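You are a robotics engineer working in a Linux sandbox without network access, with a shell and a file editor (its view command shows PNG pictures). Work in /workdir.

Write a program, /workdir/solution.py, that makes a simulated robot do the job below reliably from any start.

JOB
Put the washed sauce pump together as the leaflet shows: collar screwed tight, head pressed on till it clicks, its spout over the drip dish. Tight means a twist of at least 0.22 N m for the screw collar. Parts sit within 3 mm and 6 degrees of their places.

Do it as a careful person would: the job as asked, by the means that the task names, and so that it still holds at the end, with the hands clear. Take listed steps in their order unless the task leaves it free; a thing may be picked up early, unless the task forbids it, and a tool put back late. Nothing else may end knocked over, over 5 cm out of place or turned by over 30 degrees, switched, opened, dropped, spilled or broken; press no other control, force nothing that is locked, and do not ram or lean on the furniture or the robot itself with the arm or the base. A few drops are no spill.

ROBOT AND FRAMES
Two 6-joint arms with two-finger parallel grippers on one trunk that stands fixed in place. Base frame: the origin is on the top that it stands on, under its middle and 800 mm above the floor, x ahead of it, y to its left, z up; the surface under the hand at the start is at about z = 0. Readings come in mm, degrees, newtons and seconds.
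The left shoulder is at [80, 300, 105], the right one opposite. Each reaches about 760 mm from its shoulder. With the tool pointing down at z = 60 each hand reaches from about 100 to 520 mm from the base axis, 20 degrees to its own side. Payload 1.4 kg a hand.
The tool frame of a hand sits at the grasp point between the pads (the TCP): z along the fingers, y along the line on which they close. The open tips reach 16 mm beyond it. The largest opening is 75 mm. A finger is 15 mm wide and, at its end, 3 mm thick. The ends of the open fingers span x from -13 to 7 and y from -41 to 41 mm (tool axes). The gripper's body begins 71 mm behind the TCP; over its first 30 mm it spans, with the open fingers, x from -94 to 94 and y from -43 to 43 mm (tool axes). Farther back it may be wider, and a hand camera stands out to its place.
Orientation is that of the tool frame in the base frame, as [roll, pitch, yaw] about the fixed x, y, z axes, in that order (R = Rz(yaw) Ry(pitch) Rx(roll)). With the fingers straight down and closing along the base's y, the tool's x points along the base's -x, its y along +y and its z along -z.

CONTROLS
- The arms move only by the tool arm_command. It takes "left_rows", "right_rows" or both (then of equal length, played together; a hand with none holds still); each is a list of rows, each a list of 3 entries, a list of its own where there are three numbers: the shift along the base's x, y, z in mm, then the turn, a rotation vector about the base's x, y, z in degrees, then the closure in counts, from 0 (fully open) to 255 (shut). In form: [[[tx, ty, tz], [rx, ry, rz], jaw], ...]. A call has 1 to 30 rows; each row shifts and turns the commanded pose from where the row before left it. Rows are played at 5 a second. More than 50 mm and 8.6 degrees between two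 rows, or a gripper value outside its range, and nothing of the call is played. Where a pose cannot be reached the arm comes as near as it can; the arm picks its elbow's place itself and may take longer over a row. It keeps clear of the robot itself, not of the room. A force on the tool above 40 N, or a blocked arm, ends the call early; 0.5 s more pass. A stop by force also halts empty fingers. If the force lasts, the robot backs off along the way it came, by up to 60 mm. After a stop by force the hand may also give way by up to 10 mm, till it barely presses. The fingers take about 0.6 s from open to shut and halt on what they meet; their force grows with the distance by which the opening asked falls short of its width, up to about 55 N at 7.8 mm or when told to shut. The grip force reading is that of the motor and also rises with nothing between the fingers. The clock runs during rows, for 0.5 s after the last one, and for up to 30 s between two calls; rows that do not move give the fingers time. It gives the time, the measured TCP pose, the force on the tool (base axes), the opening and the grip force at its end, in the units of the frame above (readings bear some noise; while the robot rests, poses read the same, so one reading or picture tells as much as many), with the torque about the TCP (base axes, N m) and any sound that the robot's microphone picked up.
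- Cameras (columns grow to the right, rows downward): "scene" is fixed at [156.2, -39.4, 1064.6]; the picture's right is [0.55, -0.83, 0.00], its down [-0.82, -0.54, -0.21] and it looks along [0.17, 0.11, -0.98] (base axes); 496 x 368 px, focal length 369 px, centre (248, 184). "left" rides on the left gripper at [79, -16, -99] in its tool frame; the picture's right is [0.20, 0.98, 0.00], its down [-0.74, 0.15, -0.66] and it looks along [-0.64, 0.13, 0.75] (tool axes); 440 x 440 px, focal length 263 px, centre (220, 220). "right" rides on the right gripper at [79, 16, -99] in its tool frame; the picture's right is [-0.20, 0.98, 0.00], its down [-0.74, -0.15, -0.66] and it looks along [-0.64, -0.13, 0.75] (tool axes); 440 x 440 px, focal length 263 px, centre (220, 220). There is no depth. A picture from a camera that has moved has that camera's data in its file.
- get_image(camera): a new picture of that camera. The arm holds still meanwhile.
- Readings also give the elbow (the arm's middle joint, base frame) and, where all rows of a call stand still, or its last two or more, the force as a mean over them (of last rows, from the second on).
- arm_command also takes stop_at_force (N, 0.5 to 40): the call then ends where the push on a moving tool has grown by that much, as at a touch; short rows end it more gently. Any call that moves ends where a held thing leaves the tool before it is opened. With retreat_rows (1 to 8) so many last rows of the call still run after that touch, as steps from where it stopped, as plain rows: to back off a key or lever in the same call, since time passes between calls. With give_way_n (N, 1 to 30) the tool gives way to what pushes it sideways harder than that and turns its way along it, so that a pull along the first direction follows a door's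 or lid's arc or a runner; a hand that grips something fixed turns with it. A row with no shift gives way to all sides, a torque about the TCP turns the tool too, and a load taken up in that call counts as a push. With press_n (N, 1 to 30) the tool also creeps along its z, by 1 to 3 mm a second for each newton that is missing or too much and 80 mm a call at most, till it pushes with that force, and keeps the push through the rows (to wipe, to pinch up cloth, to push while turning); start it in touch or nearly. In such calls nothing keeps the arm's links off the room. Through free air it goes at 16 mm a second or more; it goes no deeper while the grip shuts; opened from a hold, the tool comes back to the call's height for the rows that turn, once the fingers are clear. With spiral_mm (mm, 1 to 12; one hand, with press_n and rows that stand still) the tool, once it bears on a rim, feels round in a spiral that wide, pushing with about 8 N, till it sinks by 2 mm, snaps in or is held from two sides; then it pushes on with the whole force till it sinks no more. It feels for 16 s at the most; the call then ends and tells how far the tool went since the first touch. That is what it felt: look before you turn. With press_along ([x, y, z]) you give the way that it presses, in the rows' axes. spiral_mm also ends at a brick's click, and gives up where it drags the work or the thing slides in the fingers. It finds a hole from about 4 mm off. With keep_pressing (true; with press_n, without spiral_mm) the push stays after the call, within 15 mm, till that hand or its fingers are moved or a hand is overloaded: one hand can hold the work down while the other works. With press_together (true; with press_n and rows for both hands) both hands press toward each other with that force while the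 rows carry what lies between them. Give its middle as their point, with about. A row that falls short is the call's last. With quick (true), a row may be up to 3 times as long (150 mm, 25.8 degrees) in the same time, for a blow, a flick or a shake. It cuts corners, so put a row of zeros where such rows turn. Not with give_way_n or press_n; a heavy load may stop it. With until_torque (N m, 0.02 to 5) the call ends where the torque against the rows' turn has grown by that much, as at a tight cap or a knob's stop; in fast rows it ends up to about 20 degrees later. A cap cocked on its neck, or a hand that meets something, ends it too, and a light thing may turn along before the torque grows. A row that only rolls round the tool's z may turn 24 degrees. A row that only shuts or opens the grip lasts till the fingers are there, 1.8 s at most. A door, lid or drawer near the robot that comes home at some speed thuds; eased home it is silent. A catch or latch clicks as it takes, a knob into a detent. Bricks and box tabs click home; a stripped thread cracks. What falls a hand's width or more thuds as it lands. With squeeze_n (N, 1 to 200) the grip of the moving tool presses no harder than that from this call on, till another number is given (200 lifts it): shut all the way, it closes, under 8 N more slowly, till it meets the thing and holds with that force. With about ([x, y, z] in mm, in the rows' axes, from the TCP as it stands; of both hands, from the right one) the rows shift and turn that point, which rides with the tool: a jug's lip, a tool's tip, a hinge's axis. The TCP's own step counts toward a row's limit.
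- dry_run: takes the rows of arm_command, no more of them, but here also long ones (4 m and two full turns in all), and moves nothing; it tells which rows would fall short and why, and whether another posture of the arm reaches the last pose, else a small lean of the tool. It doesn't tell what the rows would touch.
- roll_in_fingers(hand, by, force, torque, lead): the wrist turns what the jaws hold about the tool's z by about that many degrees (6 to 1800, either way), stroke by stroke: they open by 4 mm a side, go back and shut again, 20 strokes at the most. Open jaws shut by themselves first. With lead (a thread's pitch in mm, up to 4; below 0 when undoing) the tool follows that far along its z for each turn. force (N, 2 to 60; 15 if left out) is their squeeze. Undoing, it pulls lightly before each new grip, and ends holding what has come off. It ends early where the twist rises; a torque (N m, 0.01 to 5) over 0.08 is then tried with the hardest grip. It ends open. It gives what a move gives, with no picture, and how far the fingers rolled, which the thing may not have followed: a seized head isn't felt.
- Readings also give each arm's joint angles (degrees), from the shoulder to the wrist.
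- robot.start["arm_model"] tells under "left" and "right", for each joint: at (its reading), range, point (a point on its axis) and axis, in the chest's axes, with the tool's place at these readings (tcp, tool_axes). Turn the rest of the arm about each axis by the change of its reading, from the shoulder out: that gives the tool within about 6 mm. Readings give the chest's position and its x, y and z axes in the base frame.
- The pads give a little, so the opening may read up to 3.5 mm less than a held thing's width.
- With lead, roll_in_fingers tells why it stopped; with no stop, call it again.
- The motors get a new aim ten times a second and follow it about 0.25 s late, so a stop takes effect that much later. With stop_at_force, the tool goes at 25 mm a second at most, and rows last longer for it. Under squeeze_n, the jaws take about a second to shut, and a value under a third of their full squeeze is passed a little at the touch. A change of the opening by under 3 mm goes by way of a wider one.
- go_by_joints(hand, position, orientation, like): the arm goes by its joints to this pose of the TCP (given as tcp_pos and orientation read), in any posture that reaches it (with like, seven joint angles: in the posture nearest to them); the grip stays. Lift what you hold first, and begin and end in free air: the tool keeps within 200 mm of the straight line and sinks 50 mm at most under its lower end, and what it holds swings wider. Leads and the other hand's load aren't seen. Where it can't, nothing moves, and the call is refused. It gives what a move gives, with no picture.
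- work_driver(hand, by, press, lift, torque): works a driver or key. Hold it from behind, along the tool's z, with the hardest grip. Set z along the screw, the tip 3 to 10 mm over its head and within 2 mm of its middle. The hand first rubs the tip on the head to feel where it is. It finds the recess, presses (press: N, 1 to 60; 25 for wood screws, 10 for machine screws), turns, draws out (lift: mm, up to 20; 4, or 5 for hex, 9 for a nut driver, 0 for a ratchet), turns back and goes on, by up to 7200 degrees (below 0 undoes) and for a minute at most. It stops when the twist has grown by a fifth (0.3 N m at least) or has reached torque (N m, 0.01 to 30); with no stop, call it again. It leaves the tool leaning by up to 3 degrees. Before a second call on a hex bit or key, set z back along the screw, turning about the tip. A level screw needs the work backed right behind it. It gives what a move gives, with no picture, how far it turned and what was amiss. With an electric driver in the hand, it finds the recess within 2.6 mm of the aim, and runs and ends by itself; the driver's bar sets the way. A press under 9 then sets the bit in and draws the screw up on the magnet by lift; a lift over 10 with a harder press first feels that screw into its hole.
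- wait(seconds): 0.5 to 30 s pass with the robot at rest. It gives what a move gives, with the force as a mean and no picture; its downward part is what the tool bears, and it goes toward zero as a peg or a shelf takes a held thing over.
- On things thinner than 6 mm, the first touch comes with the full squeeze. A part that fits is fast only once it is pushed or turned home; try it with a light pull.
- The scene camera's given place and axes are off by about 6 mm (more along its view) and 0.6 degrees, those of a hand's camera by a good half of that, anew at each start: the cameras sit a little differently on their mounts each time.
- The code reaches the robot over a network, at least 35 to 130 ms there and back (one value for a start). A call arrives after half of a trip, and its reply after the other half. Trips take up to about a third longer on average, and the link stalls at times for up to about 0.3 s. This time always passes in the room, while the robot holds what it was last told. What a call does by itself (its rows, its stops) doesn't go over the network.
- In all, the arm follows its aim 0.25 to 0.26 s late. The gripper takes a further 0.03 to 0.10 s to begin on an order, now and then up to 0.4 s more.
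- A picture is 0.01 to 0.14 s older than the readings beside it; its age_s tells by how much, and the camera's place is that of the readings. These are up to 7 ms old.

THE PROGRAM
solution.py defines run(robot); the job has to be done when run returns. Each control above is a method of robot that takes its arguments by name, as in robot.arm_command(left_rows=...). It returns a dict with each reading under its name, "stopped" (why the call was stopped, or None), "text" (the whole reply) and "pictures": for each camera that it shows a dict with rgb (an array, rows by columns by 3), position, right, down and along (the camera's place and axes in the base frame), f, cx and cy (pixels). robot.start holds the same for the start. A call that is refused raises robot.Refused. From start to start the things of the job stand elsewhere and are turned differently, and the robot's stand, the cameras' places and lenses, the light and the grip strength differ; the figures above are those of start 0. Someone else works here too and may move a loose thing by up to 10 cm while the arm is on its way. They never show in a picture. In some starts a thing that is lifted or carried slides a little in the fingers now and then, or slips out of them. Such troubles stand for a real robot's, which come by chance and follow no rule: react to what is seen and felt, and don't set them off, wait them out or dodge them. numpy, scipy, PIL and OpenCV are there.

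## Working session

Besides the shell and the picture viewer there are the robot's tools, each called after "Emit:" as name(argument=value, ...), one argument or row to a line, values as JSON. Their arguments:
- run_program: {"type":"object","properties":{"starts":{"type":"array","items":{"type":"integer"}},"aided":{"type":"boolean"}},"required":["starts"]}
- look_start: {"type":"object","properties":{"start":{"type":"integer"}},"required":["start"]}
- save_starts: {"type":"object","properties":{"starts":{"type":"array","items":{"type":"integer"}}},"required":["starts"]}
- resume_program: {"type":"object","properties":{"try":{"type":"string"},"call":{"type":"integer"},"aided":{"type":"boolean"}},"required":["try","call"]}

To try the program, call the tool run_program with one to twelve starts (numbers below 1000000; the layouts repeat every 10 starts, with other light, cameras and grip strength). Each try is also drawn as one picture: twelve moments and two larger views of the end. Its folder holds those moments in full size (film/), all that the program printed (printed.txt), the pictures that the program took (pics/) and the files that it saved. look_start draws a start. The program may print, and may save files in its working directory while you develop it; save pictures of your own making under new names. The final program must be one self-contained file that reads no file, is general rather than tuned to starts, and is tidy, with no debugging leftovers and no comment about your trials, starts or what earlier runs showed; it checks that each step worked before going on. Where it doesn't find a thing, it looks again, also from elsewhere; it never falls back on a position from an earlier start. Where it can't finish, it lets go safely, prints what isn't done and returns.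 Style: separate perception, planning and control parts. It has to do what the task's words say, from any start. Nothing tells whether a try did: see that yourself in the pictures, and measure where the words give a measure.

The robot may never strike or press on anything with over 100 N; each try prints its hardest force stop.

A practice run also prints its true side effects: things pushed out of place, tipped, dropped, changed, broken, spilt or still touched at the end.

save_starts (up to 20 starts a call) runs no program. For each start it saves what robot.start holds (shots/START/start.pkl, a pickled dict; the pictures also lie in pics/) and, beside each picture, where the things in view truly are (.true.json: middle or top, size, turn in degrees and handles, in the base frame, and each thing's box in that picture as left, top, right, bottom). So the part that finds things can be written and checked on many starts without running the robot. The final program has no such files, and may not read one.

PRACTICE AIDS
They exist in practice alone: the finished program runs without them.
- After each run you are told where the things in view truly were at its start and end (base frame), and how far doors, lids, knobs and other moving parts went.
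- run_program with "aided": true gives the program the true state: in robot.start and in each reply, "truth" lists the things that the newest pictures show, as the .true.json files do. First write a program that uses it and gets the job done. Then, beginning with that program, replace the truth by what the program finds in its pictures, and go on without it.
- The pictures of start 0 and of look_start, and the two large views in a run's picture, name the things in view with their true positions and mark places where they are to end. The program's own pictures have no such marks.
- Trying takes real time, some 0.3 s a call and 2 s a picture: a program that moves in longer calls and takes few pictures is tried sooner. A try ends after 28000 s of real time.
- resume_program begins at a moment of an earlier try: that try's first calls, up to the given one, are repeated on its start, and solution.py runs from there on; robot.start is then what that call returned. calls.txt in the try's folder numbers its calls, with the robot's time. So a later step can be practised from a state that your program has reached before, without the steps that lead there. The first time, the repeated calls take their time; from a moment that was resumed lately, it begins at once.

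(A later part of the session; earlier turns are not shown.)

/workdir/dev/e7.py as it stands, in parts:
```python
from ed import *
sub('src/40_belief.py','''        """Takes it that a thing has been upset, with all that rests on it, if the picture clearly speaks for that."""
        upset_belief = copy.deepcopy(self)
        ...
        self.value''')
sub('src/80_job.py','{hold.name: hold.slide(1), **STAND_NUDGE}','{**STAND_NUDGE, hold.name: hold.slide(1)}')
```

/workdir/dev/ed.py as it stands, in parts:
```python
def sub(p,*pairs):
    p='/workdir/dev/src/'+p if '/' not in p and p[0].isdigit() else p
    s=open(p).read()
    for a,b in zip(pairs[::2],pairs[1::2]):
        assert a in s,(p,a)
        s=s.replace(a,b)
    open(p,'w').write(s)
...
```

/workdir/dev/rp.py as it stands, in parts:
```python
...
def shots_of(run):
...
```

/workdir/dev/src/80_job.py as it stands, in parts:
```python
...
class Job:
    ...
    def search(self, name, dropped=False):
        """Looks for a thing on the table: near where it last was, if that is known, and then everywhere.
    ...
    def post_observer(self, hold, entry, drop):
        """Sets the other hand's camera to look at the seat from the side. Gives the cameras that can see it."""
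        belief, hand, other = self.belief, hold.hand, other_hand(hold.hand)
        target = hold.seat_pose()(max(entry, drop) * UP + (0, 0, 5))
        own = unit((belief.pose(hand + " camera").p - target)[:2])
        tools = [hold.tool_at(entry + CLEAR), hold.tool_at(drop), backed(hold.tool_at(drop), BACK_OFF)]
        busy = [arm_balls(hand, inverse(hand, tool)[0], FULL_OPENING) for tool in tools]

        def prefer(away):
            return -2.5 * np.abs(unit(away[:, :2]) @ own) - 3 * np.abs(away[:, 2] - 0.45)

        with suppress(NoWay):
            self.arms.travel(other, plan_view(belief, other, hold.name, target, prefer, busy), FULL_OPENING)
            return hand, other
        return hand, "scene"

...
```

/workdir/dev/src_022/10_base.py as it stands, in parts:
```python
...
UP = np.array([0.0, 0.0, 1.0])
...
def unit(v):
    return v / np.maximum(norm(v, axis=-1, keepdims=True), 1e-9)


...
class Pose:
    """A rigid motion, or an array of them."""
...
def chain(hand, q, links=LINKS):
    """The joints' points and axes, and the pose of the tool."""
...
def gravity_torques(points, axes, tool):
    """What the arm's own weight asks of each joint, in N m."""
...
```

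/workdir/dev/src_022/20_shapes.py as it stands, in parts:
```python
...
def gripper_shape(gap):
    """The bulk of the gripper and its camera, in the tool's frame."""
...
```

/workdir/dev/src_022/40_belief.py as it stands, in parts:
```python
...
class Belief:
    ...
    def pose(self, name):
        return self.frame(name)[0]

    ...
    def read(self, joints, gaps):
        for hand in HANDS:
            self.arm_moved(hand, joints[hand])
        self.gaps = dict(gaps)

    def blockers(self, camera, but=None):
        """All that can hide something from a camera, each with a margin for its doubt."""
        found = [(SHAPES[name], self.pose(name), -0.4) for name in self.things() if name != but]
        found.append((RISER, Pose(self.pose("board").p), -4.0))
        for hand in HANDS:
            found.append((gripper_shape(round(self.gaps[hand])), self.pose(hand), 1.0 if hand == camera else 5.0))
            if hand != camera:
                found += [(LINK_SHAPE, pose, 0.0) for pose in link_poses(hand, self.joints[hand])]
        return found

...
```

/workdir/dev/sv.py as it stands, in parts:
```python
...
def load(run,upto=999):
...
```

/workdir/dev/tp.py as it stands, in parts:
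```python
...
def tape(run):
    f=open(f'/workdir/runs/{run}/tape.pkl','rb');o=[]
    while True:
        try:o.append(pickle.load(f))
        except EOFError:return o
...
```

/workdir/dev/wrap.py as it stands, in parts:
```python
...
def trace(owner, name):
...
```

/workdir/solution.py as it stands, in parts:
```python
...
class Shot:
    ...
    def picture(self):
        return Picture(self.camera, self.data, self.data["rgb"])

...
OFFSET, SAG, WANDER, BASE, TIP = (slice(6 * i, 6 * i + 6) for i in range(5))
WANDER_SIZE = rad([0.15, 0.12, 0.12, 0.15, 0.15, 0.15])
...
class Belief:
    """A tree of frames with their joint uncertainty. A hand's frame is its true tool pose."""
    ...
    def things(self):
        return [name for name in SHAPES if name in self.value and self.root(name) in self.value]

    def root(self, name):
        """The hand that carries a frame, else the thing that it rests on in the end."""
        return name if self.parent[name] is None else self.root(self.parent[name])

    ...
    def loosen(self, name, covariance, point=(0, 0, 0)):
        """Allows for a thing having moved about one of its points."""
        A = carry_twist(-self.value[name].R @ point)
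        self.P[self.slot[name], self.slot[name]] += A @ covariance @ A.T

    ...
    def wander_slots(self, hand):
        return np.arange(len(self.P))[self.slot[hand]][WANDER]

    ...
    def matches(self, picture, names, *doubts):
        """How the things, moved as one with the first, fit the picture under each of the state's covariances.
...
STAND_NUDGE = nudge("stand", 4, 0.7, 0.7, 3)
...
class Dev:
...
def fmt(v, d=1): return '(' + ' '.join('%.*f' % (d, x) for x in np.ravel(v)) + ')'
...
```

View /workdir/dev/v/a.png

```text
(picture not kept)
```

```bash
cd /workdir/dev && grep -n -i -B1 -A8 "head\|SPOUT" src/20_shapes.py | sed -n 1,120p; cat rp.py
```

```text
163-
164:CLOTH_Z, BOARD_Z, BOARD_SIZE, HEAD_PEG = 48.0, 54.0, 250.0, (-98, -22, 16)
165-PAN_AT, PAN_TOP, POCKET_AT, PLATE_TOP = (0, 32.0), 100.0, (0, -52.4), 14.5
166-LABEL = np.array([(-40.2, -14, 42.3), (40.2, -14, 42.3), (40.2, -14, 80), (-40.2, -14, 80)])
167-LID_PLATE, NECK_TOP = 12.7, 29.0
168:BARREL_LENGTH, FLANGE, STEM_TOP, HEAD_MOUTH = 88.0, 3.0, 74.5, 4.6
169-COLLAR_TOP, COLLAR_HOLE, COLLAR_MOUTH = 19.6, 5.7, 19.9
170:SPOUT = np.vstack([np.linspace((0, -22, 21), (0, -67, 21), 10), np.linspace((0, -71, 17), (0, -82, 5), 4)])
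171-
172-
173-def plate_shape():
174-    shape = Shape().box(BOARD_SIZE, BOARD_SIZE, 0, 6)
175-    return shape.rectangle(BOARD_SIZE, BOARD_SIZE, 6, step=7).rectangle(BOARD_SIZE, BOARD_SIZE, 0, step=9)
176-
177-
178-def board_shape():
--
181-    shape.drum(5.5, 6, 14, (35, -25)).drum(8.5, 6, 8, (92, -25)).box(8, 30, 6, 28, (-48, -22))
182:    return shape.drum(11, 6, 19, HEAD_PEG[:2]).drum(4, 19, 31, HEAD_PEG[:2])
183-
184-
185-def stand_shape():
186-    shape = Shape().rectangle(111.7, 92, PAN_TOP, PAN_AT, 4, bright="inside")
187-    shape.rectangle(103.9, 84.2, PAN_TOP, PAN_AT, 2, bright="outside")
188-    shape.box(111.7, 92, 0, PAN_TOP, PAN_AT, 4).box(124, 167, 0, PLATE_TOP)
189-    shape.rectangle(124, 167, PLATE_TOP, trim=8, step=6).rectangle(72, 50, PLATE_TOP, POCKET_AT, 3)
190-    for a, b in zip(LABEL, np.roll(LABEL, 1, 0)):
--
228-    .column(26.15, 0, COLLAR_TOP),
229:    "head": Shape().bulge((13.8, 16.9), (18.2, 21.5), (19.5, 27.9), (18.6, 30), (11, 32.3), (3, 33))
230:    .column(13.8, HEAD_MOUTH, 16.9).ring(13.8, HEAD_MOUTH)
231-    .pipe((0, -17, 21), (0, -64.6, 21), 4.85).pipe((0, -70.1, 18.3), (0, -81.9, 5.4), 4.85),
232-}
233-
234-CLOSE_UPS = {"spring": [coil_shape(phase) for phase in rad(np.arange(0, 360, 30))]}
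235-RISER_EDGE = -134.0
236-RISER = Shape().box(700, 1600, -CLOTH_Z, 0, (RISER_EDGE - 6 + 350, 0))
237-
238-
--
247-    "collar": [(0, 0.001, 1), (1, 0, 0)],
248:    "head": [(0, -0.16, 1), (1, -0.11, -0.25), (-1, -0.11, -0.25), (1, -0.26, 0.28), (-1, -0.26, 0.28)]}.items()}
249-
250-
251-def finger_outline(gap):
252-    """The edges of both fingers, in the tool's frame."""
253-    corners = np.array([(-53, 1.7, -42), (-10.4, 0, 13.7), (7.3, 0, 18.6), (6.3, 2.9, 14.6), (7.3, 6.7, -11.5),
254-                        (8.4, 23.5, -55)]) + (0, gap / 2, 0)
255-    shape = Shape()
256-    for side in (1, -1):
"""Loads the shots of a full run from its tape."""
from tp import *
import glob
def shots_of(run):
    T=tape(run);o=[];last=T[0][2];truth={}
    def pic(n,c,r):
        im=cv2.imread(f"/workdir/runs/{run}/raw/{n:03d}_{c}.png") if os.path.exists(f"/workdir/runs/{run}/raw/{n:03d}_{c}.png") else None
        return dict(r["pictures"][c],rgb=None if im is None else np.ascontiguousarray(im[...,::-1]))
    for n,(name,k,r) in enumerate(T):
        if 'left_tcp_pos' in r: last=r
        for x in r.get('truth',[]):
            if x['name'] in TN: truth[TN[x['name']]]=x
        if name in('get_image','start'):
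            for c in r['pictures']:
                s=Shot(c,pic(n,c,r),{h:read_joints(last,h) for h in HANDS},{h:last[h+'_finger_gap'] for h in HANDS});s.n=n;s.truth=dict(truth);o.append(s)
    return o
def fresh(shots):
    sc=[s for s in shots if s.camera=='scene'][0];B=Belief(sc.joints,given_camera(sc.data))
    for s in shots[:3]:
        if s.camera in HANDS: B.see_fingers(s.picture())
    return B
def belief_at(run,n):
    d=pickle.load(open(glob.glob(f'/workdir/runs/{run}/ov/{n:03d}_*.pkl')[0],'rb'));B=Belief(d['joints'],Pose())
    for k in ('joints','gaps','slot','parent'): setattr(B,k,d[k])
    B.value={k:Pose(*v) if isinstance(v,tuple) else v for k,v in d['value'].items()};m=max(s.stop for s in B.slot.values());B.P=np.zeros((m,m));B.seen=d['seen'];return B
def errs(B):
    for h in HANDS:
        e=B.value[h];c=B.value[h+' camera'].twist_from(MOUNT[h])
        print('  ',h[0],'off',fmt(np.degrees(e[OFFSET])),'sag',fmt(np.degrees(e[SAG]),2),'base',fmt(e[BASE][:3]),fmt(np.degrees(e[BASE][3:])),'tip',fmt(e[TIP][:3]),'cam',fmt(c[:3]),fmt(np.degrees(c[3:])))
```

```bash
cd /workdir && cat > dev/ob.py <<'E'
"""ob.py RUN-globs: per inserted part, how often the observer matched it, and the number of pecks."""
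import re,glob,sys
for g in sys.argv[1:]:
  for r in sorted(glob.glob('/workdir/runs/'+g)):
    try: L=open(r+'/trace.txt').read().splitlines()
    except OSError: continue
    out=[];cur=None
    for l in L:
        m=re.search(r'-> post_observer \[(\w+),(\w+)\] (\w+)',l)
        if m: cur=dict(own=m[1][0],obs=m[2][0],n=m[3][:4],y=0,no=0,un=0,p=0);out.append(cur);continue
        if cur is None: continue
        if re.search(r' (release|recover) ',l): cur=None;continue
        if '-> sink False' in l: cur['p']+=1
        m=re.search(r'look (\w) (.*)',l)
        if m and m[1]==cur['obs']:
            k=re.search(cur['n'].strip()+r':(\w)',m[2]);cur['un' if not k else 'no' if k[1]=='N' else 'y']+=1
    print(r[-11:],' | '.join('%s %s%d/%d/%d%s'%(c['n'],c['obs'] if c['obs']=='s' else '',c['y'],c['no'],c['un'],' P%d'%c['p'] if c['p'] else '') for c in out))
E
python dev/ob.py '013*' '016*' '022*' '025*' '02[01]*' '01[89]*'
```

```text
013_start40 
013_start41 dish 0/1/2 | lid 3/0/0 | barr 3/0/0 | ball 0/0/3 | spri 0/2/1 | pist 1/1/1 | coll 3/0/0 | head 4/1/0 P1
013_start42 dish 0/3/0 | lid 3/0/0 | barr 0/0/3 | ball 0/0/3 | spri 1/1/1 | pist 2/0/1 | coll 3/0/0 P1 | head 3/0/0
013_start43 dish 3/0/0 | lid 3/0/0 | barr 1/0/2 | ball 0/0/3 | spri 0/2/1 | pist 2/0/1 | coll 3/0/0 | head 7/0/0 P3 | head 7/0/0 P3 | head 3/0/0
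013_start44 dish 0/3/0 | lid 3/0/0 | barr 1/1/1 | ball 0/0/3 | spri 0/2/1 | pist 2/0/1 | coll 2/1/0 | head 4/1/0 P1
013_start45 dish 1/1/1 | lid 3/0/0 | barr 1/0/2 | ball 0/0/3 | spri 0/2/1 | pist 1/1/1 | coll 3/0/0 | head 3/0/0
013_start46 dish 1/2/0 | lid 3/0/0 | barr 2/0/1 | ball 0/0/3 | spri 1/1/1 | pist 2/0/1 | coll 3/0/0 P1
013_start47 dish 0/3/0 | lid 3/0/0 | barr 1/0/2 | ball 0/0/3 | spri 1/1/1 | pist 2/0/1 | coll 3/0/0 P1 | head 5/0/0 P1
013_start48 dish s0/0/3 | lid 2/1/0 P1 | lid 3/0/0 | barr 1/0/2 | ball 0/0/3 | spri 0/2/1 | pist 0/2/1 | coll 5/0/0 P1 | head 4/3/0 P2
013_start49 dish 0/3/0 | lid 3/0/0 | barr 1/1/1 | ball s0/0/3 | spri 0/2/1 | pist 2/0/1 | coll s0/0/3 | head 5/0/0 P1
016_start50 dish s0/0/3 | lid 3/0/0 | barr 0/1/2 | ball 0/0/3 | spri 1/1/1 | pist 2/0/1 | coll 3/0/0 P1 | head 3/0/0
016_start51 dish 0/1/2 | lid 3/0/0 | barr 1/0/2 | ball 0/0/3 | spri 2/0/1 | pist 0/2/1 | coll 1/2/0 P1 | coll 1/2/0 P1
016_start52 dish 2/9/0 P4 | dish 0/3/0 | lid 3/0/0 | barr 1/0/2 | ball 0/0/3 | spri 1/3/1 P1 | pist 1/1/1 | coll 3/0/0 P1 | coll 3/0/0 P1 | coll 5/0/0 P2 | coll 5/0/0 P2 | coll 3/0/0 P1 | coll 2/1/0 P1 | coll 3/0/0 P1 | coll 2/1/0 P1 | coll 3/0/0 P1 | coll 6/6/0 P5 | coll 0/23/0 P11 | coll 3/0/0 P1
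016_start53 dish 1/2/0 | lid 3/0/0 | barr 0/1/2 | ball 0/0/3 | spri 0/2/1 | pist 2/0/1 | coll 3/0/0 | head 7/0/0 P2
016_start54 dish 0/3/0 | lid 3/0/0 | barr 1/1/1 | ball 0/0/3 | spri 0/2/1 | pist 1/1/1 | coll 2/1/0 | head 1/1/1
016_start55 dish 2/1/0 | lid 2/1/0 | barr 0/0/3 | ball 0/0/3 | spri 1/3/1 P1 | pist 2/0/1 | coll 3/0/0 | head 2/1/0
016_start56 dish 1/2/0 | lid 3/0/0 | barr 0/0/3 | ball 0/0/3 | spri 0/2/1 | pist 2/0/1 | coll 2/1/0 | head 5/0/0 P1
016_start57 dish 0/3/0 | lid 3/0/0 | barr 0/0/3 | ball 0/0/3 | spri 0/2/1 | pist 2/0/1 | coll 3/0/0 P1 | coll 3/0/0 P1 | coll 2/1/0 P1 | coll 3/0/0 P1 | coll 2/1/0 P1 | coll 3/0/0 P1 | coll 3/0/0 P1 | coll 3/0/0 P1 | coll 3/0/0 P1 | coll 3/0/0 P1 | coll 3/0/0 P1 | coll 2/1/0 P1 | coll 3/0/0 P1 | coll 3/0/0 P1 | coll 3/0/0 P1 | coll 2/1/0 P1 | coll 3/0/0 P1 | coll 3/0/0 P1 | coll 2/1/0 P1 | coll 3/0/0 P1 | coll 3/0/0 P1 | coll 3/0/0 P1 | coll 3/0/0 P1 | coll 3/0/0 P1
016_start58 dish s0/0/3 | lid 3/0/0 | barr 1/0/2 | ball 0/0/3 | spri 0/2/1 | pist 1/1/1 | coll 3/0/0 | head 3/0/0
016_start59 dish 1/2/0 | lid 3/0/0 | barr 0/1/2 | ball s0/0/3 | spri 0/2/1 | pist 2/0/1 | coll 3/0/0 P1 | head 3/0/0
022_start60 dish s0/0/3 | lid 3/0/0 | barr 1/0/2 | ball 0/0/3 | spri 2/0/1 | pist 0/2/1 | coll 3/0/0 | head 2/1/0
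022_start63 dish 0/11/0 P4 | lid 3/0/0 | barr 1/0/2 | ball 0/0/3 | spri 0/2/1 | pist 2/0/1 | coll 2/1/0 | head 3/0/0
022_start64 dish 0/3/0 | lid 3/0/0 | barr 0/1/2 | ball 0/0/3 | spri 0/2/1 | pist 2/0/1 | coll 2/1/0 P1 | head 2/1/0
022_start65 dish 2/1/0 | lid 3/0/0 | barr 1/0/2 | ball 0/0/3 | spri 0/3/0 | pist 3/1/1 P1 | coll 2/1/0 | head 3/0/0
025_start63 head 0/6/1 P2
```

```bash
cd /workdir/dev && python - <<'E'
from ed import *
sub('40_belief.py','''            found.append((gripper_shape(round(self.gaps[hand])), self.pose(hand), 1.0 if hand == camera else 5.0))
''','''            margin = 1.0 if hand == camera else 3.0 if self.parent.get(but) == hand else 5.0
            found.append((gripper_shape(round(self.gaps[hand])), self.pose(hand), margin))
''')
sub('80_job.py','''        def prefer(away):
            return -2.5 * np.abs(unit(away[:, :2]) @ own) - 3 * np.abs(away[:, 2] - 0.45)
''','''        steepness = 0.25 if hold.name == "head" else 0.45

        def prefer(away):
            return -2.5 * np.abs(unit(away[:, :2]) @ own) - 3 * np.abs(away[:, 2] - steepness)
''','''for tool in tools]

        steepness''','''for tool in tools]
        steepness''')
E
grep -n "blockers(" src/*.py | cut -c1-160; echo '{"run":"022_start63","push":[1.5,-2.5,0],"skip":0}' > x_push.json; sh build.sh 0 x_push.py
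```

```text
src/40_belief.py:146:    def blockers(self, camera, but=None):
src/40_belief.py:170:        outline = Outline(picture, camera, BOARD_PLATE, pose, self.blockers(picture.camera, "board"))
src/40_belief.py:186:        outlines = [Outline(picture, camera, SHAPES[name], self.pose(name), self.blockers(picture.camera, name), pose.p)
src/40_belief.py:192:            blockers = self.blockers(picture.camera, names[0])
src/50_find.py:68:        self.blockers, self.riser = belief.blockers(picture.camera, of), Pose(belief.pose("board").p)
src/50_find.py:146:                     belief.blockers(picture.camera, "collar")) for radius in (COLLAR_HOLE, COLLAR_MOUTH)]
src/50_find.py:270:                             belief.blockers(picture.camera, "board"))) for picture in self.replay(self.pictures)]
src/60_plan.py:512:    screens = [(shape, at) for shape, at, _ in belief.blockers(hand, name)
src/60_plan.py:529:    screens = [(shape, at) for shape, at, _ in belief.blockers("scene") if shape in (SHAPES["stand"], RISER)]
```

Emit:
resume_program(
  try="022_start63",
  call=358,
  aided=true,
)

```text
start 63: the program ran to its end; ended at 902 s after 75 calls; force stops 0; side effects: none; picture: runs/026_start63/film.png
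truly, at the start (base frame, mm): sauce pump stand middle [355.0, -119.0, 98.0], turned -25.0 degrees; pump lid middle [456.0, 228.0, 68.0], turned -107.0 degrees; pump barrel middle [433.0, 106.0, 98.0], turned 75.0 degrees; valve ball middle [269.0, 38.0, 61.0], turned 54.0 degrees; return spring middle [269.0, 78.0, 74.0], turned 25.0 degrees; piston middle [494.0, -11.0, 86.0], turned -76.0 degrees; drip dish middle [269.0, 268.0, 64.0], turned 73.0 degrees; screw collar middle [365.0, 118.0, 64.0], turned -2.0 degrees; pump head middle [329.0, 222.0, 80.0], turned -6.0 degrees; bun bottom middle [371.0, -317.0, 28.0]; tongs middle [507.0, 389.0, 63.0], turned -2.0 degrees; kitchen timer middle [290.0, 400.0, 65.0], turned -65.0 degrees; bun bottom middle [268.0, -318.0, 28.0]; pump drying board middle [344.0, 155.0, 66.0], turned -96.0 degrees; tomato slice middle [395.0, -430.0, 22.0]; tomato slice middle [260.0, -444.0, 22.0]
truly, at the end (base frame, mm): sauce pump stand middle [355.0, -119.0, 98.0], turned -25.0 degrees; pump lid middle [368.0, -91.0, 154.0], turned 155.0 degrees; drip dish middle [334.0, -165.0, 66.0], turned -24.0 degrees; screw collar middle [368.0, -91.0, 166.0], turned -19.0 degrees; pump head middle [353.0, -119.0, 220.0], turned -27.0 degrees; tomato slice middle [260.0, -444.0, 22.0]; bun bottom middle [268.0, -318.0, 28.0]; bun bottom middle [371.0, -317.0, 28.0]; bamboo board middle [326.0, -480.0, 10.0], turned -85.0 degrees; tomato slice middle [395.0, -430.0, 22.0]; lettuce leaf middle [287.0, -546.0, 21.0], its own corners [[262.0, -495.0, 19.0], [236.0, -579.0, 21.0], [327.0, -574.0, 27.0], [326.0, -499.0, 23.0]], 100% lying open; lettuce leaf middle [288.0, -551.0, 25.0], its own corners [[247.0, -515.0, 23.0], [239.0,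 -568.0, 23.0], [322.0, -599.0, 38.0], [321.0, -513.0, 26.0]], 100% lying open; dial middle [290.0, 400.0, 96.0], turned to 0.0 degrees (shut 0.0, open 355.0); kitchen timer middle [290.0, 400.0, 65.0], turned -65.0 degrees; bun top middle [291.0, -663.0, 31.0]; pump drying board middle [344.0, 155.0, 66.0], turned -96.0 degrees
truly, parts that move: dial turns from 0 (shut) to 355 (open) degrees: 0 at the start, 0 to 0 on the way, 0 at the end
held stand t0 piston (1.3 -0.5 27.0) t4 head (2.2 -35.4 65.0) t5 turn -2 belief (2.4 0.1 63.4)
straight stand t0 piston (0.4 -0.9 27.0) t3 head (-0.1 -35.3 65.0) t2 turn -2 belief (0.8 0.8 63.5)
fitted stand t0 piston (-0.8 1.8 26.0) t0 head (-1.8 -31.7 66.0) t4 turn -2 belief (-1.4 2.1 62.6)
aimed stand t0 piston (-0.8 1.8 26.0) t0 head (-1.8 -31.7 66.0) t4 turn -2 belief (-2.0 1.6 62.5)
```

```bash
cd /workdir/dev && sed -n '/post_observer/,$p' ../runs/026_start63/trace.txt | grep -v truth | cut -c1-150 | head -90
```

```text
  9  804   post_observer head@(0.5 2.5 29.9)(-0.1 -0.1)-0 13 0
  9  804    plan_view left head . . .
 10  808    . l 14 at (322.0 4.5 297.2) lag (1.3 2.1 2.7) (-0.2 -0.5 0.3) F (-0.1 1.1 -0.1) T (0.01 0.02 0.08) gap 75.3 0.0   
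 10  808   -> post_observer [right,left] head@(0.5 2.4 29.8)(-0.1 -0.1)-0 
 11  808   look r lid:0.77/31 head:0.76/101 pist:NO coll:0.63/43~(-0.4 0.1 -1.1 0.0)
 12  808   look l lid:NO head:0.61/79 pist:NO coll:0.65/85
 12  808   enter head@(2.1 -0.3 31.6)(0.6 0.2)-2 13 0 [right,left]
 12  808    align head@(2.1 -0.3 31.6)(0.6 0.2)-2 20.00 [right,left]
 13  811     . r 12 at (370.7 -99.5 247.5) lag (0.0 0.3 -2.4) (-0.5 0.3 -0.1) F (0.0 0.3 1.0) T (0.03 -0.01 0.00) gap 37.3 55.6   
 14  811     look r boar:0.76/55 lid:0.72/39 head:0.83/99 pist:NO coll:NO
 15  811     look l lid:NO head:NO pist:NO coll:0.70/83
 16  815     . r 11 at (371.3 -100.4 249.6) lag (0.7 -0.4 0.3) (0.1 -0.1 0.1) F (-3.3 -1.6 -3.8) T (-0.02 0.00 -0.06) gap 37.3 56.3   
 17  817     . r 11 at (370.5 -100.7 248.9) lag (-0.1 -0.7 -0.3) (0.2 -0.0 -0.2) F (0.4 0.0 -1.0) T (0.01 -0.05 -0.05) gap 37.3 55.9   
 17  817    -> align None head@(0.2 -0.6 19.7)(0.2 0.0)-0 
 17  817    sink head@(0.2 -0.6 19.7)(0.2 0.0)-0 5 9
 18  820     . r 11 at (373.0 -97.7 242.0) lag (2.9 1.6 8.0) (0.9 -1.6 -0.1) F (-1.3 -1.5 -0.4) T (0.01 -0.01 0.03) gap 37.3 55.9   
 19  822     . r 6 at (373.4 -98.9 241.9) lag (5.0 1.7 9.6) (1.2 -2.1 -0.0) F (-1.5 1.6 2.1) T (0.03 0.00 -0.09) gap 37.3 55.2   
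 20  824     . r 6 at (371.1 -98.7 241.6) lag (4.8 2.4 10.8) (1.3 -2.2 -0.0) F (-0.4 -0.5 1.4) T (0.01 0.01 -0.02) gap 37.3 55.4   
 20  824    -> sink False head@(1.0 2.3 12.5)(2.1 -1.4)0 
 21  826    . r 9 at (370.2 -99.4 248.4) lag (-0.4 0.6 -0.8) (0.2 -0.1 0.1) F (0.2 -0.6 0.0) T (0.00 -0.01 0.00) gap 37.3 56.0   
 22  826    look r boar:0.73/56 lid:0.76/38 head:0.81/99 pist:NO coll:NO
 23  826    look l lid:0.69/42 head:0.55/65 pist:NO coll:0.79/84
 23  826    align head@(0.6 -1.2 19.4)(0.3 0.7)0 20.00 [right,left]
 24  830     . r 11 at (369.7 -96.7 248.3) lag (0.2 0.7 -0.6) (-0.1 -0.2 0.0) F (1.3 0.6 1.6) T (-0.06 0.01 0.01) gap 37.3 55.8   
 25  830     look r boar:0.77/53 lid:0.81/37 head:0.83/98 pist:NO coll:NO
 26  830     look l lid:0.81/42 head:NO pist:NO coll:0.76/85
 27  833     . r 11 at (366.3 -91.2 249.2) lag (-0.5 0.7 0.2) (0.3 0.1 0.1) F (0.9 1.5 0.5) T (0.01 -0.02 -0.01) gap 37.3 55.7   
 28  836     . r 11 at (367.2 -92.4 249.0) lag (0.4 -0.6 0.0) (0.0 0.1 -0.0) F (1.0 0.7 2.5) T (-0.03 0.00 0.02) gap 37.3 56.1   
 28  836    -> align None head@(0.6 -0.4 20.1)(-0.0 0.1)-0 
 28  836    sink head@(0.6 -0.4 20.1)(-0.0 0.1)-0 5 9
 29  839     . r 11 at (368.9 -91.3 238.6) lag (2.3 0.1 4.8) (0.6 -0.9 -0.1) F (0.7 0.1 1.6) T (0.00 0.00 0.01) gap 37.3 56.4   
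 30  841     . r 6 at (367.7 -91.0 238.5) lag (2.6 0.5 6.2) (0.4 -1.3 -0.3) F (1.8 0.7 3.9) T (-0.02 0.08 0.05) gap 37.3 55.9   
 31  843     . r 6 at (367.7 -91.4 238.1) lag (3.4 0.4 7.4) (0.7 -1.5 -0.2) F (0.2 0.4 1.6) T (0.02 0.01 -0.02) gap 37.3 55.6   
 31  843    -> sink False head@(1.5 1.2 9.2)(1.3 -1.0)-0 
 32  845    . r 9 at (366.6 -90.7 249.2) lag (-0.2 1.2 0.3) (0.1 -0.1 0.3) F (-1.5 -2.0 -2.9) T (0.04 -0.05 0.07) gap 37.3 55.5   
 33  845    look r boar:0.77/57 lid:0.78/37 head:0.82/98 pist:NO coll:0.67/70
 34  845    look l lid:0.88/42 head:0.58/65 pist:NO coll:0.80/86
 34  845    align head@(-0.8 0.6 20.2)(0.3 0.1)0 20.00 [right,left]
 35  849     . r 11 at (367.7 -92.8 249.3) lag (0.2 -1.0 0.2) (0.0 0.0 0.1) F (0.4 0.6 -0.7) T (-0.07 0.02 0.01) gap 37.3 55.9   
 36  849     look r boar:0.74/57 lid:0.72/39 head:0.83/98 pist:0.89/36~(-0.7 0.6 -0.0 1.7) coll:0.69/70
 37  849     look l lid:0.88/42 head:0.61/64 pist:NO coll:0.78/86
 38  852     . r 11 at (368.5 -93.2 248.4) lag (0.5 -0.6 -0.8) (-0.2 -0.1 -0.1) F (-2.5 -1.5 -3.3) T (0.01 -0.03 -0.03) gap 37.3 55.6   
 39  855     . r 11 at (368.2 -91.5 249.8) lag (0.2 1.1 0.7) (0.0 -0.2 0.0) F (1.0 -0.7 -0.1) T (-0.03 -0.03 0.00) gap 37.3 55.6   
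 40  858     . r 11 at (368.0 -91.6 249.9) lag (-0.0 1.0 0.8) (0.2 -0.1 0.1) F (1.6 1.5 2.1) T (0.04 -0.02 0.04) gap 37.3 56.0   
 40  858    -> align None head@(-0.4 1.1 20.7)(0.2 -0.0)0 
 40  858    sink head@(-0.4 1.1 20.7)(0.2 -0.0)0 5 9
 41  861     . r 11 at (369.7 -90.8 238.5) lag (1.8 1.5 4.4) (0.5 -0.6 -0.1) F (-0.1 0.3 0.3) T (-0.02 0.01 0.00) gap 37.3 56.3   
 42  863     . r 6 at (368.7 -91.6 238.1) lag (2.0 1.7 5.6) (0.7 -0.9 0.1) F (-0.5 -1.1 0.0) T (0.00 0.02 0.06) gap 37.3 55.7   
 42  863    -> sink True head@(0.6 1.5 9.0)(0.9 -0.5)0 
 42  863   -> enter None head@(0.6 1.5 9.0)(0.9 -0.5)0 
 42  863   press_head head@(0.6 1.5 9.0)(0.9 -0.5)0 [right,left]
 43  866    . r 11 at (367.9 -98.9 234.4) lag (16.7 21.1 36.8) (7.1 -7.2 1.1) F (0.0 1.1 5.3) T (0.12 -0.01 0.02) gap 37.3 56.2   
 43  866    bear (-0.07 0.12 -5.00) => (-0.00 -1.10 -5.30) (-0.06 -0.01 -0.02)
 44  868    . r 10 at (366.8 -101.0 231.8) lag (31.2 35.4 57.8) (11.7 -12.5 1.2) F (0.1 2.9 8.5) T (0.10 -0.05 -0.01) gap 37.3 55.8   
 44  868    bear (-0.14 0.24 -10.00) => (-0.10 -2.90 -8.50) (-0.04 0.02 0.02)
 45  871    . r 10 at (366.9 -101.1 229.4) lag (49.9 49.0 77.0) (15.7 -18.1 1.0) F (1.5 3.7 14.6) T (0.13 -0.03 -0.03) gap 37.3 55.7   
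 45  871    bear (-0.20 0.34 -13.99) => (-1.50 -3.70 -14.60) (-0.07 -0.02 0.04)
 46  873    . r 10 at (367.3 -100.8 225.0) lag (54.7 51.9 79.6) (16.6 -19.3 0.9) F (0.3 2.8 13.5) T (0.14 -0.06 -0.02) gap 37.3 55.9   snap
 46  873    bear (-0.24 0.41 -16.99) => (-0.30 -2.80 -13.50) (-0.11 0.03 0.02)
 47  877    . r 16 at (370.2 -97.1 230.5) lag (2.9 3.7 5.7) (1.3 -0.9 0.0) F (-0.1 1.0 -0.1) T (-0.03 -0.04 -0.04) gap 37.3 56.1   
 48  877    look r boar:0.77/56 lid:0.92/39 head:0.84/98 pist:NO coll:0.70/87
 49  877    look l lid:0.89/44 head:NO pist:NO coll:0.78/87
 49  877   -> press_head None head@(3.9 -2.5 1.3)(0.1 0.0)-1 
 49  877   straighten head@(3.9 -2.5 1.3)(0.1 0.0)-1 [right,left]
 52  877    XX held stand t0 piston (1.3 -0.5 27.0) t4 head (2.2 -35.4 65.0) t5 turn -2 belief (2.4 0.1 63.4)
 53  881    . r 9 at (368.1 -94.8 230.8) lag (1.5 -0.3 0.2) (0.4 0.0 -0.4) F (3.1 2.8 2.6) T (0.01 -0.05 -0.02) gap 37.3 55.7   
 54  881    look r boar:0.72/50 lid:0.93/41 head:0.84/98 pist:NO coll:0.74/89
 55  881    look l lid:0.91/44 head:NO pist:NO coll:0.78/87
 56  883    . r 6 at (366.7 -94.2 230.3) lag (1.0 0.1 -0.1) (0.4 0.1 -0.1) F (-1.3 -0.6 -1.3) T (0.06 0.00 -0.02) gap 37.3 55.9   
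 57  883    look r boar:0.72/43 lid:0.87/39 head:0.85/98 coll:0.75/87
 58  883    look l lid:0.89/44 head:NO pist:NO coll:0.80/87
 61  883    XX straight stand t0 piston (0.4 -0.9 27.0) t3 head (-0.1 -35.3 65.0) t2 turn -2 belief (0.8 0.8 63.5)
 61  883   -> straighten None head@(1.3 1.1 1.8)(1.3 -3.8)-0 
 61  883   release head@(1.3 1.1 1.8)(1.3 -3.8)-0
 62  886    . r 6 at (366.2 -94.4 232.5) lag (0.4 0.1 1.9) (0.2 -0.1 -0.1) F (0.1 -1.8 0.2) T (-0.03 -0.01 0.02) gap 60.9 0.0   
 63  890    . r 14 at (342.1 -105.6 254.6) lag (0.6 0.6 0.1) (-0.1 -0.1 0.2) F (-0.5 -1.4 -0.7) T (-0.03 0.02 0.00) gap 60.9 0.0   
 63  890   -> release None head 
 64  890   look r boar:0.69/54 lid:0.90/39 head:0.59/115~(-2.0 1.3 -0.9 2.1) coll:0.74/82
 65  890   look l lid:0.90/42 head:NO pist:NO coll:0.77/87
 65  890  -> insert None head 
 68  890 XX fitted stand t0 piston (-0.8 1.8 26.0) t0 head (-1.8 -31.7 66.0) t4 turn -2 belief (-1.4 2.1 62.6)
 68  890 aim_spout
 68  890  fit head
 68  890  inspect head . 1.50
 69  894   . l 14 at (276.6 303.4 388.3) lag (2.7 -0.2 -0.7) (0.4 0.1 -0.5) F (1.1 -0.8 -1.7) T (0.00 -0.05 -0.01) gap 75.3 0.1   
 69  894   plan_view right head . .
 70  898   . r 16 at (348.6 -164.9 255.5) lag (-0.8 0.1 0.9) (-0.2 -0.1 0.0) F (-2.4 -1.2 -3.4) T (0.04 -0.02 0.10) gap 74.9 0.0   
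 71  898   look r stan:0.74/99 head:0.55/112~(-0.6 -0.4 -0.1 1.6) dish:NO coll:0.80/45
 71  898  -> inspect True 
 74  898 XX aimed stand t0 piston (-0.8 1.8 26.0) t0 head (-1.8 -31.7 66.0) t4 turn -2 belief (-2.0 1.6 62.5)
```

```bash
cd /workdir && cat > dev/jump.py <<'E'
"""jump.py: change of the held part's believed offset over the first watch after bring; and of later watches."""
import re,glob,sys,numpy as np
J=[]
for g in sys.argv[1:]:
  for r in sorted(glob.glob('/workdir/runs/'+g)):
    try: L=open(r+'/trace.txt').read().splitlines()
    except OSError: continue
    out=[];a=None
    for l in L:
        m=re.search(r'-> post_observer \[(\w+),(\w+)\] (\w+)@\(([^)]*)\)',l)
        if m: a=m;continue
        m=re.search(r' (?:enter|align) \w+@\(([^)]*)\)',l)
        if m and a:
            d=np.array(m[1].split(),float)-np.array(a[4].split(),float);out.append('%s%s %.1f'%(a[3][:2],a[1][0].upper(),np.hypot(*d[:2])));J.append(np.hypot(*d[:2]));a=None
    print(r[-11:],' '.join(out[:10]))
print(np.percentile(J,[50,75,90,97,100]).round(1))
E
python dev/jump.py '012*' '013*' '016*' '022*'
```

```text
012_start30 diL 2.6 liL 1.8 baR 0.1 baR 0.7 spL 1.5 piR 0.9 coR 0.8 heL 1.5
012_start31 diR 2.1 liL 1.4 baR 1.5 baR 1.7 spL 1.0 piR 0.7 coL 2.1 heR 2.3
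012_start32 diL 0.7 liL 1.9 baR 1.2 baR 0.9 spR 0.3 piR 0.9 coR 2.1 heR 1.1
012_start34 diL 3.2 liL 1.5 baR 0.4
012_start35 diR 1.2 liR 0.5 baR 0.4 baR 0.9 spL 1.4 piR 2.1 coR 1.0 heR 3.3
012_start36 diR 1.5 liL 0.5 baR 1.3 baL 0.5 spR 1.5 piR 0.3 coL 1.6 heR 2.6
012_start38 diL 0.2 liL 2.4 baR 2.0 baL 0.4 spR 1.3 piR 1.0 coR 2.2 heR 2.7
012_start39 diR 2.9 liR 0.8 baR 1.5 baL 0.5 spR 1.7 piL 1.5 coL 1.3 heR 3.1
013_start40 
013_start41 diR 2.2 liL 0.4 baR 0.7 baR 1.1 spL 1.1 piR 0.8 coL 1.3 heR 1.1
013_start42 diR 2.2 liL 2.5 baR 0.5 baR 1.2 spR 0.6 piR 0.6 coR 0.9 heR 0.5
013_start43 diR 0.8 liL 2.3 baR 1.5 baR 1.6 spR 1.2 piL 1.6 coR 2.1 heR 1.3 heR 0.3 heR 1.2
013_start44 diL 2.5 liL 1.6 baR 0.7 baR 0.6 spR 0.9 piL 2.1 coR 0.4 heL 1.4
013_start45 diR 1.7 liR 0.5 baR 1.3 baR 0.5 spL 1.2 piR 0.6 coR 0.7 heR 9.8
013_start46 diR 0.7 liR 0.8 baR 0.5 baL 0.4 spR 1.4 piR 1.0 coR 1.0
013_start47 diL 0.8 liR 3.0 baR 0.6 baR 0.4 spR 0.7 piL 0.7 coR 1.5 heR 1.6
013_start48 diL 1.5 liL 1.2 liR 0.4 baR 0.1 baL 1.2 spR 1.3 piR 1.0 coR 3.1 heR 2.6
013_start49 diR 1.8 liL 1.3 baR 0.8 baL 0.2 spR 0.4 piL 1.2 coL 1.4 heR 2.4
016_start50 diL 2.8 liL 1.1 baR 0.2 baR 1.1 spL 2.0 piR 1.7 coL 1.1 heR 0.5
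016_start51 diR 4.0 liL 0.9 baR 0.8 baR 0.9 spL 0.9 piR 1.0 coR 0.9 coR 1.6
016_start52 diR 4.6 diR 2.6 liL 1.4 baR 2.0 baR 1.8 spR 0.4 piR 0.3 coR 0.8 coL 1.2 coL 4.1
016_start53 diR 3.2 liL 1.3 baR 1.8 baR 1.3 spR 1.3 piL 0.6 coR 2.8 heL 0.8
016_start54 diL 2.0 liL 0.9 baR 0.6 baL 3.7 spR 1.0 piL 0.7 coR 3.5 heL 1.8
016_start55 diR 1.8 liL 0.9 baR 0.7 baR 0.2 spL 1.2 piR 0.8 coR 2.1 heR 1.1
016_start56 diR 1.4 liR 0.3 baR 0.1 baL 1.1 spR 0.9 piR 0.6 coR 0.4 heR 0.8
016_start57 diL 0.7 liR 0.3 baR 0.4 baR 1.2 spR 0.3 piL 0.7 coR 1.0 coR 0.5 coR 0.7 coR 0.8
016_start58 diL 0.8 liL 1.1 baR 0.6 baL 1.3 spL 0.6 piR 1.8 coR 1.9 heR 1.5
016_start59 diR 2.0 liR 0.4 baR 0.5 baL 0.2 spR 0.3 piL 0.9 coL 1.0 heR 0.8
022_start60 diL 1.4 liL 1.1 baR 1.3 baR 0.7 spL 1.4 piR 1.0 coR 0.9 heL 2.6
022_start63 diR 2.5 liL 1.1 baR 0.2 baR 1.4 spR 1.2 piL 2.2 coR 2.1 heR 7.4
022_start64 diL 0.7 liL 1.3 baR 0.2 baL 0.9 spR 0.6 piL 0.4 coR 1.2 heL 1.8
022_start65 diR 2.2 liR 1.7 baR 1.7 baR 0.9 spL 1.2 piR 0.9 coR 1.9 heR 3.4
[ 1.2  1.8  2.6  4.  13.9]
```

```bash
cd /workdir/dev && cat > replay.py <<'E'
"""replay.py RUN: runs the try's own program on its tape; saves the belief before each look to /tmp/rep/RUN/n.pkl."""
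import sys,os,pickle,cv2,numpy as np,copy
run=sys.argv[1];d='/workdir/runs/'+run;out='/tmp/rep/'+run;os.makedirs(out,exist_ok=True);os.chdir(out)
T=[];f=open(d+'/tape.pkl','rb')
while True:
    try:T.append(pickle.load(f))
    except EOFError:break
def full(n):
    r=dict(T[n][2]);r['pictures']={c:dict(p,rgb=np.ascontiguousarray(cv2.imread(f'{d}/raw/{n:03d}_{c}.png')[...,::-1])) if os.path.exists(f'{d}/raw/{n:03d}_{c}.png') else p for c,p in r['pictures'].items()};return r
class R:
    class Refused(Exception):pass
    def __init__(s):s.n=0;s.start=full(0)
    def __getattr__(s,name):
        def call(**k):
            s.n+=1
            if s.n>=len(T) or T[s.n][0]!=name: print('diverged at',s.n);os._exit(0)
            return full(s.n)
        return call
import types;M=types.ModuleType('sol');sys.modules['sol']=M;exec(open(d+'/solution.py').read(),M.__dict__)
look0=M.Belief.look
def look(B,pic,upsets=None):
    if M.Dev.job and B is M.Dev.job.belief and not M.Dev.quiet:
        pickle.dump((vars(B)|{'value':{k:(v.p,v.R) if isinstance(v,M.Pose) else v for k,v in B.value.items()}},upsets),open('%s/b%03d.pkl'%(out,M.Dev.job.robot.n),'wb'))
    return look0(B,pic,upsets)
M.Belief.look=look
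M.run(R())
E
python replay.py 026_start63; ls /tmp/rep/026_start63 | head -40 | tr '\n' ' '; cat > rb.py <<'E'
from rp import *
def before(run,n):
    d,ups=pickle.load(open(f'/tmp/rep/{run}/b{n:03d}.pkl','rb'));B=Belief(d['joints'],Pose());vars(B).update(d)
    B.value={k:Pose(*v) if isinstance(v,tuple) else v for k,v in B.value.items()};return B,ups
E
python - <<'E'
from rb import *
run='026_start63';S={s.n:s for s in shots_of(run)}
for n in (11,14,22,25,33,36,41,48,54,57,64):
    if n not in S: continue
    B,ups=before(run,n);pic=S[n].picture();q=B.joints['right']
    print(n,'q',fmt(np.degrees(q),0),'load',fmt(gravity_torques(*chain('right',q)),2),'wander',fmt(np.degrees(B.value['right'][WANDER]),2))
    names=['stand']+[t for t in B.things() if t!='stand' and B.root(t)=='stand']
    for k in (0,2.5,6):
        U=copy.deepcopy(B);sl=U.wander_slots('right');U.P[sl,sl]+=(k*WANDER_SIZE)**2
        if k: U.loosen('stand',*STAND_NUDGE['stand'])
        m=B.matches(pic,names,U.P)[0];print('   k',k,'sup %.2f n %d pinned %.1f'%(m.support,m.count,m.pinned),fmt(m.twist[:3]),fmt(np.degrees(m.twist[3:])),'at stem',fmt(m.twist[:3]+np.cross(m.twist[3:],B.pose('piston')(70*UP)-B.pose('stand').p)))
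E
grep -n -A14 "def gravity_torques" src/10_base.py
```

```text
held stand t0 piston (1.3 -0.5 27.0) t4 head (2.2 -35.4 65.0) t5 turn -2 belief (2.4 0.1 63.4)
straight stand t0 piston (0.4 -0.9 27.0) t3 head (-0.1 -35.3 65.0) t2 turn -2 belief (0.8 0.8 63.5)
fitted stand t0 piston (-0.8 1.8 26.0) t0 head (-1.8 -31.7 66.0) t4 turn -2 belief (-1.4 2.1 62.6)
aimed stand t0 piston (-0.8 1.8 26.0) t0 head (-1.8 -31.7 66.0) t4 turn -2 belief (-2.0 1.6 62.5)
b002.pkl b004.pkl b008.pkl b011.pkl b012.pkl b014.pkl b015.pkl b022.pkl b023.pkl b025.pkl b026.pkl b033.pkl b034.pkl b036.pkl b037.pkl b048.pkl b049.pkl b054.pkl b055.pkl b057.pkl b058.pkl b064.pkl b065.pkl b071.pkl ov raw state_head.pkl tape.pkl trace.txt 11 q (33 -8 2 47 -3 7) load (0.00 4.70 5.92 1.13 0.02 0.00) wander (-0.01 -0.00 -0.00 0.00 -0.01 -0.01)
   k 0 sup 0.35 n 113 pinned 12.6 (-1.2 -0.5 -1.1) (-0.1 0.4 1.5) at stem (-0.6 0.4 -1.3)
   k 2.5 sup 0.53 n 113 pinned 24.8 (0.3 -0.3 -1.4) (-1.0 -1.2 2.3) at stem (-4.0 3.4 -1.4)
   k 6 sup 0.54 n 113 pinned 24.8 (0.6 -0.3 -1.6) (-1.1 -1.2 2.1) at stem (-3.6 3.7 -1.6)
14 q (34 -9 5 45 -2 5) load (0.00 4.70 5.99 1.12 0.01 -0.00) wander (-0.05 -0.09 -0.02 0.05 -0.02 0.01)
   k 0 sup 0.39 n 148 pinned 26.1 (-0.9 0.5 0.2) (-0.3 -0.3 -0.2) at stem (-1.6 1.2 0.2)
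   k 2.5 sup 0.53 n 148 pinned 32.7 (-2.6 -0.7 1.5) (-0.6 -0.2 0.4) at stem (-3.4 1.3 1.3)
   k 6 sup 0.53 n 148 pinned 33.8 (-2.0 -0.9 1.4) (-0.6 -0.2 1.4) at stem (-3.2 1.3 1.2)
22 q (33 -9 6 44 -2 5) load (0.00 4.62 6.00 1.13 0.01 0.00) wander (-0.02 -0.03 -0.01 0.00 -0.03 0.05)
   k 0 sup 0.50 n 144 pinned 32.8 (-0.1 1.0 0.7) (-0.1 -0.3 0.4) at stem (-1.2 1.4 0.8)
   k 2.5 sup 0.54 n 144 pinned 36.8 (-1.3 -0.4 1.5) (-0.5 -0.2 1.3) at stem (-2.3 1.4 1.4)
   k 6 sup 0.55 n 144 pinned 37.0 (-2.1 -0.7 1.8) (-0.8 -0.2 0.0) at stem (-2.5 1.6 1.5)
25 q (34 -9 6 44 -3 5) load (0.00 4.64 6.00 1.13 0.02 0.00) wander (0.05 -0.05 0.01 0.02 -0.00 0.07)
   k 0 sup 0.45 n 143 pinned 27.4 (-0.5 0.1 0.0) (-0.2 -0.1 -0.2) at stem (-0.6 0.7 -0.0)
   k 2.5 sup 0.60 n 143 pinned 37.7 (-2.6 -0.8 1.5) (-0.7 -0.0 -0.1) at stem (-2.6 1.1 1.2)
   k 6 sup 0.63 n 143 pinned 40.7 (-2.8 -1.0 1.6) (-0.7 0.1 -0.0) at stem (-2.6 1.1 1.3)
33 q (36 -9 5 44 -4 6) load (0.00 4.67 5.99 1.13 0.03 0.00) wander (0.02 -0.02 0.01 -0.00 -0.01 0.06)
   k 0 sup 0.58 n 144 pinned 39.0 (-0.8 0.6 0.1) (-0.3 -0.0 -0.1) at stem (-0.8 1.3 -0.1)
   k 2.5 sup 0.65 n 144 pinned 43.4 (-2.8 -0.1 1.4) (-0.5 0.2 0.2) at stem (-2.2 1.5 1.0)
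   k 6 sup 0.68 n 144 pinned 44.8 (-1.8 0.4 1.0) (-0.2 0.1 1.3) at stem (-2.1 1.2 0.9)
36 q (36 -9 5 44 -4 6) load (0.00 4.68 5.99 1.13 0.03 -0.00) wander (-0.05 -0.03 0.03 -0.06 -0.06 0.07)
   k 0 sup 0.61 n 145 pinned 39.0 (0.7 -0.5 0.1) (0.1 -0.1 0.3) at stem (0.3 -0.8 0.2)
   k 2.5 sup 0.71 n 145 pinned 47.0 (0.9 -1.1 0.1) (0.1 0.0 0.9) at stem (0.6 -1.2 0.1)
   k 6 sup 0.72 n 145 pinned 47.7 (0.9 -1.1 0.1) (0.1 0.0 0.9) at stem (0.6 -1.2 0.1)
48 q (35 -10 10 41 -5 6) load (0.00 4.67 6.07 1.12 0.03 0.00) wander (0.01 -0.02 0.03 -0.02 -0.01 0.07)
   k 0 sup 0.63 n 161 pinned 47.3 (-0.2 -1.4 0.2) (-0.2 -0.0 -0.1) at stem (-0.1 -1.0 0.1)
   k 2.5 sup 0.67 n 161 pinned 49.4 (-1.1 -1.9 0.8) (-0.3 0.2 0.4) at stem (-0.7 -0.9 0.6)
   k 6 sup 0.65 n 161 pinned 47.9 (-1.3 -2.0 0.8) (-0.3 0.3 0.5) at stem (-0.7 -1.0 0.6)
54 q (36 -11 12 39 -7 5) load (0.00 4.50 6.11 1.14 0.04 0.00) wander (0.07 0.01 0.02 -0.09 0.07 0.08)
   k 0 sup 0.67 n 160 pinned 44.9 (0.0 -0.2 0.4) (-0.0 -0.0 0.0) at stem (-0.1 -0.1 0.3)
   k 2.5 sup 0.65 n 160 pinned 48.2 (-0.5 -0.4 0.7) (0.0 0.1 0.6) at stem (-0.6 -0.3 0.7)
   k 6 sup 0.66 n 160 pinned 48.7 (-0.6 -0.5 0.8) (-0.0 0.1 0.6) at stem (-0.6 -0.3 0.7)
57 q (37 -12 14 37 -8 5) load (0.00 4.35 6.15 1.16 0.04 0.00) wander (0.07 0.04 0.02 -0.08 0.08 0.05)
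   k 0 sup 0.71 n 161 pinned 48.8 (-0.1 0.1 -0.0) (-0.1 0.0 0.1) at stem (-0.1 0.3 -0.1)
   k 2.5 sup 0.72 n 161 pinned 52.3 (-0.7 -0.4 0.3) (-0.1 0.2 0.7) at stem (-0.4 0.2 0.2)
   k 6 sup 0.73 n 161 pinned 52.4 (-0.8 -0.4 0.3) (-0.1 0.3 0.8) at stem (-0.4 0.2 0.2)
64 q (38 -16 11 43 -9 5) load (0.00 3.59 5.99 1.16 0.05 0.00) wander (0.02 0.01 0.02 -0.08 0.06 0.08)
   k 0 sup 0.51 n 266 pinned 55.5 (-0.6 0.4 -0.1) (-0.2 0.1 -0.1) at stem (-0.2 1.0 -0.3)
   k 2.5 sup 0.53 n 266 pinned 60.1 (-1.0 0.1 0.0) (-0.4 0.2 -0.4) at stem (-0.3 1.2 -0.2)
   k 6 sup 0.50 n 266 pinned 51.9 (0.6 0.6 -0.6) (-0.3 0.1 0.5) at stem (0.6 1.6 -0.8)
189:def gravity_torques(points, axes, tool):
190-    """What the arm's own weight asks of each joint, in N m."""
191-    centres = np.array([(points[1] + points[2]) / 2, (points[2] + points[3]) / 2, (points[3] + points[4]) / 2,
192-                        points[4], points[4] + 75 * tool.axis])
193-    weights = np.array([14.4, 9.6, 4.6, 3.9, 6.9])
194-    moments = [weights[max(j - 1, 0):] @ (centres[max(j - 1, 0):] - points[j]) for j in range(6)]
195-    return (np.cross(moments, -UP) * axes).sum(1) / 1000
196-
197-
198-def tool_axes(heading, lean):
199-    """Fingers down, the camera behind them as seen along `heading`; a lean below 0 lowers the camera."""
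200-    return spin(2, heading) @ spin(1, np.pi + np.asarray(lean))
201-
202-
203-def read_joints(reply, hand):
```

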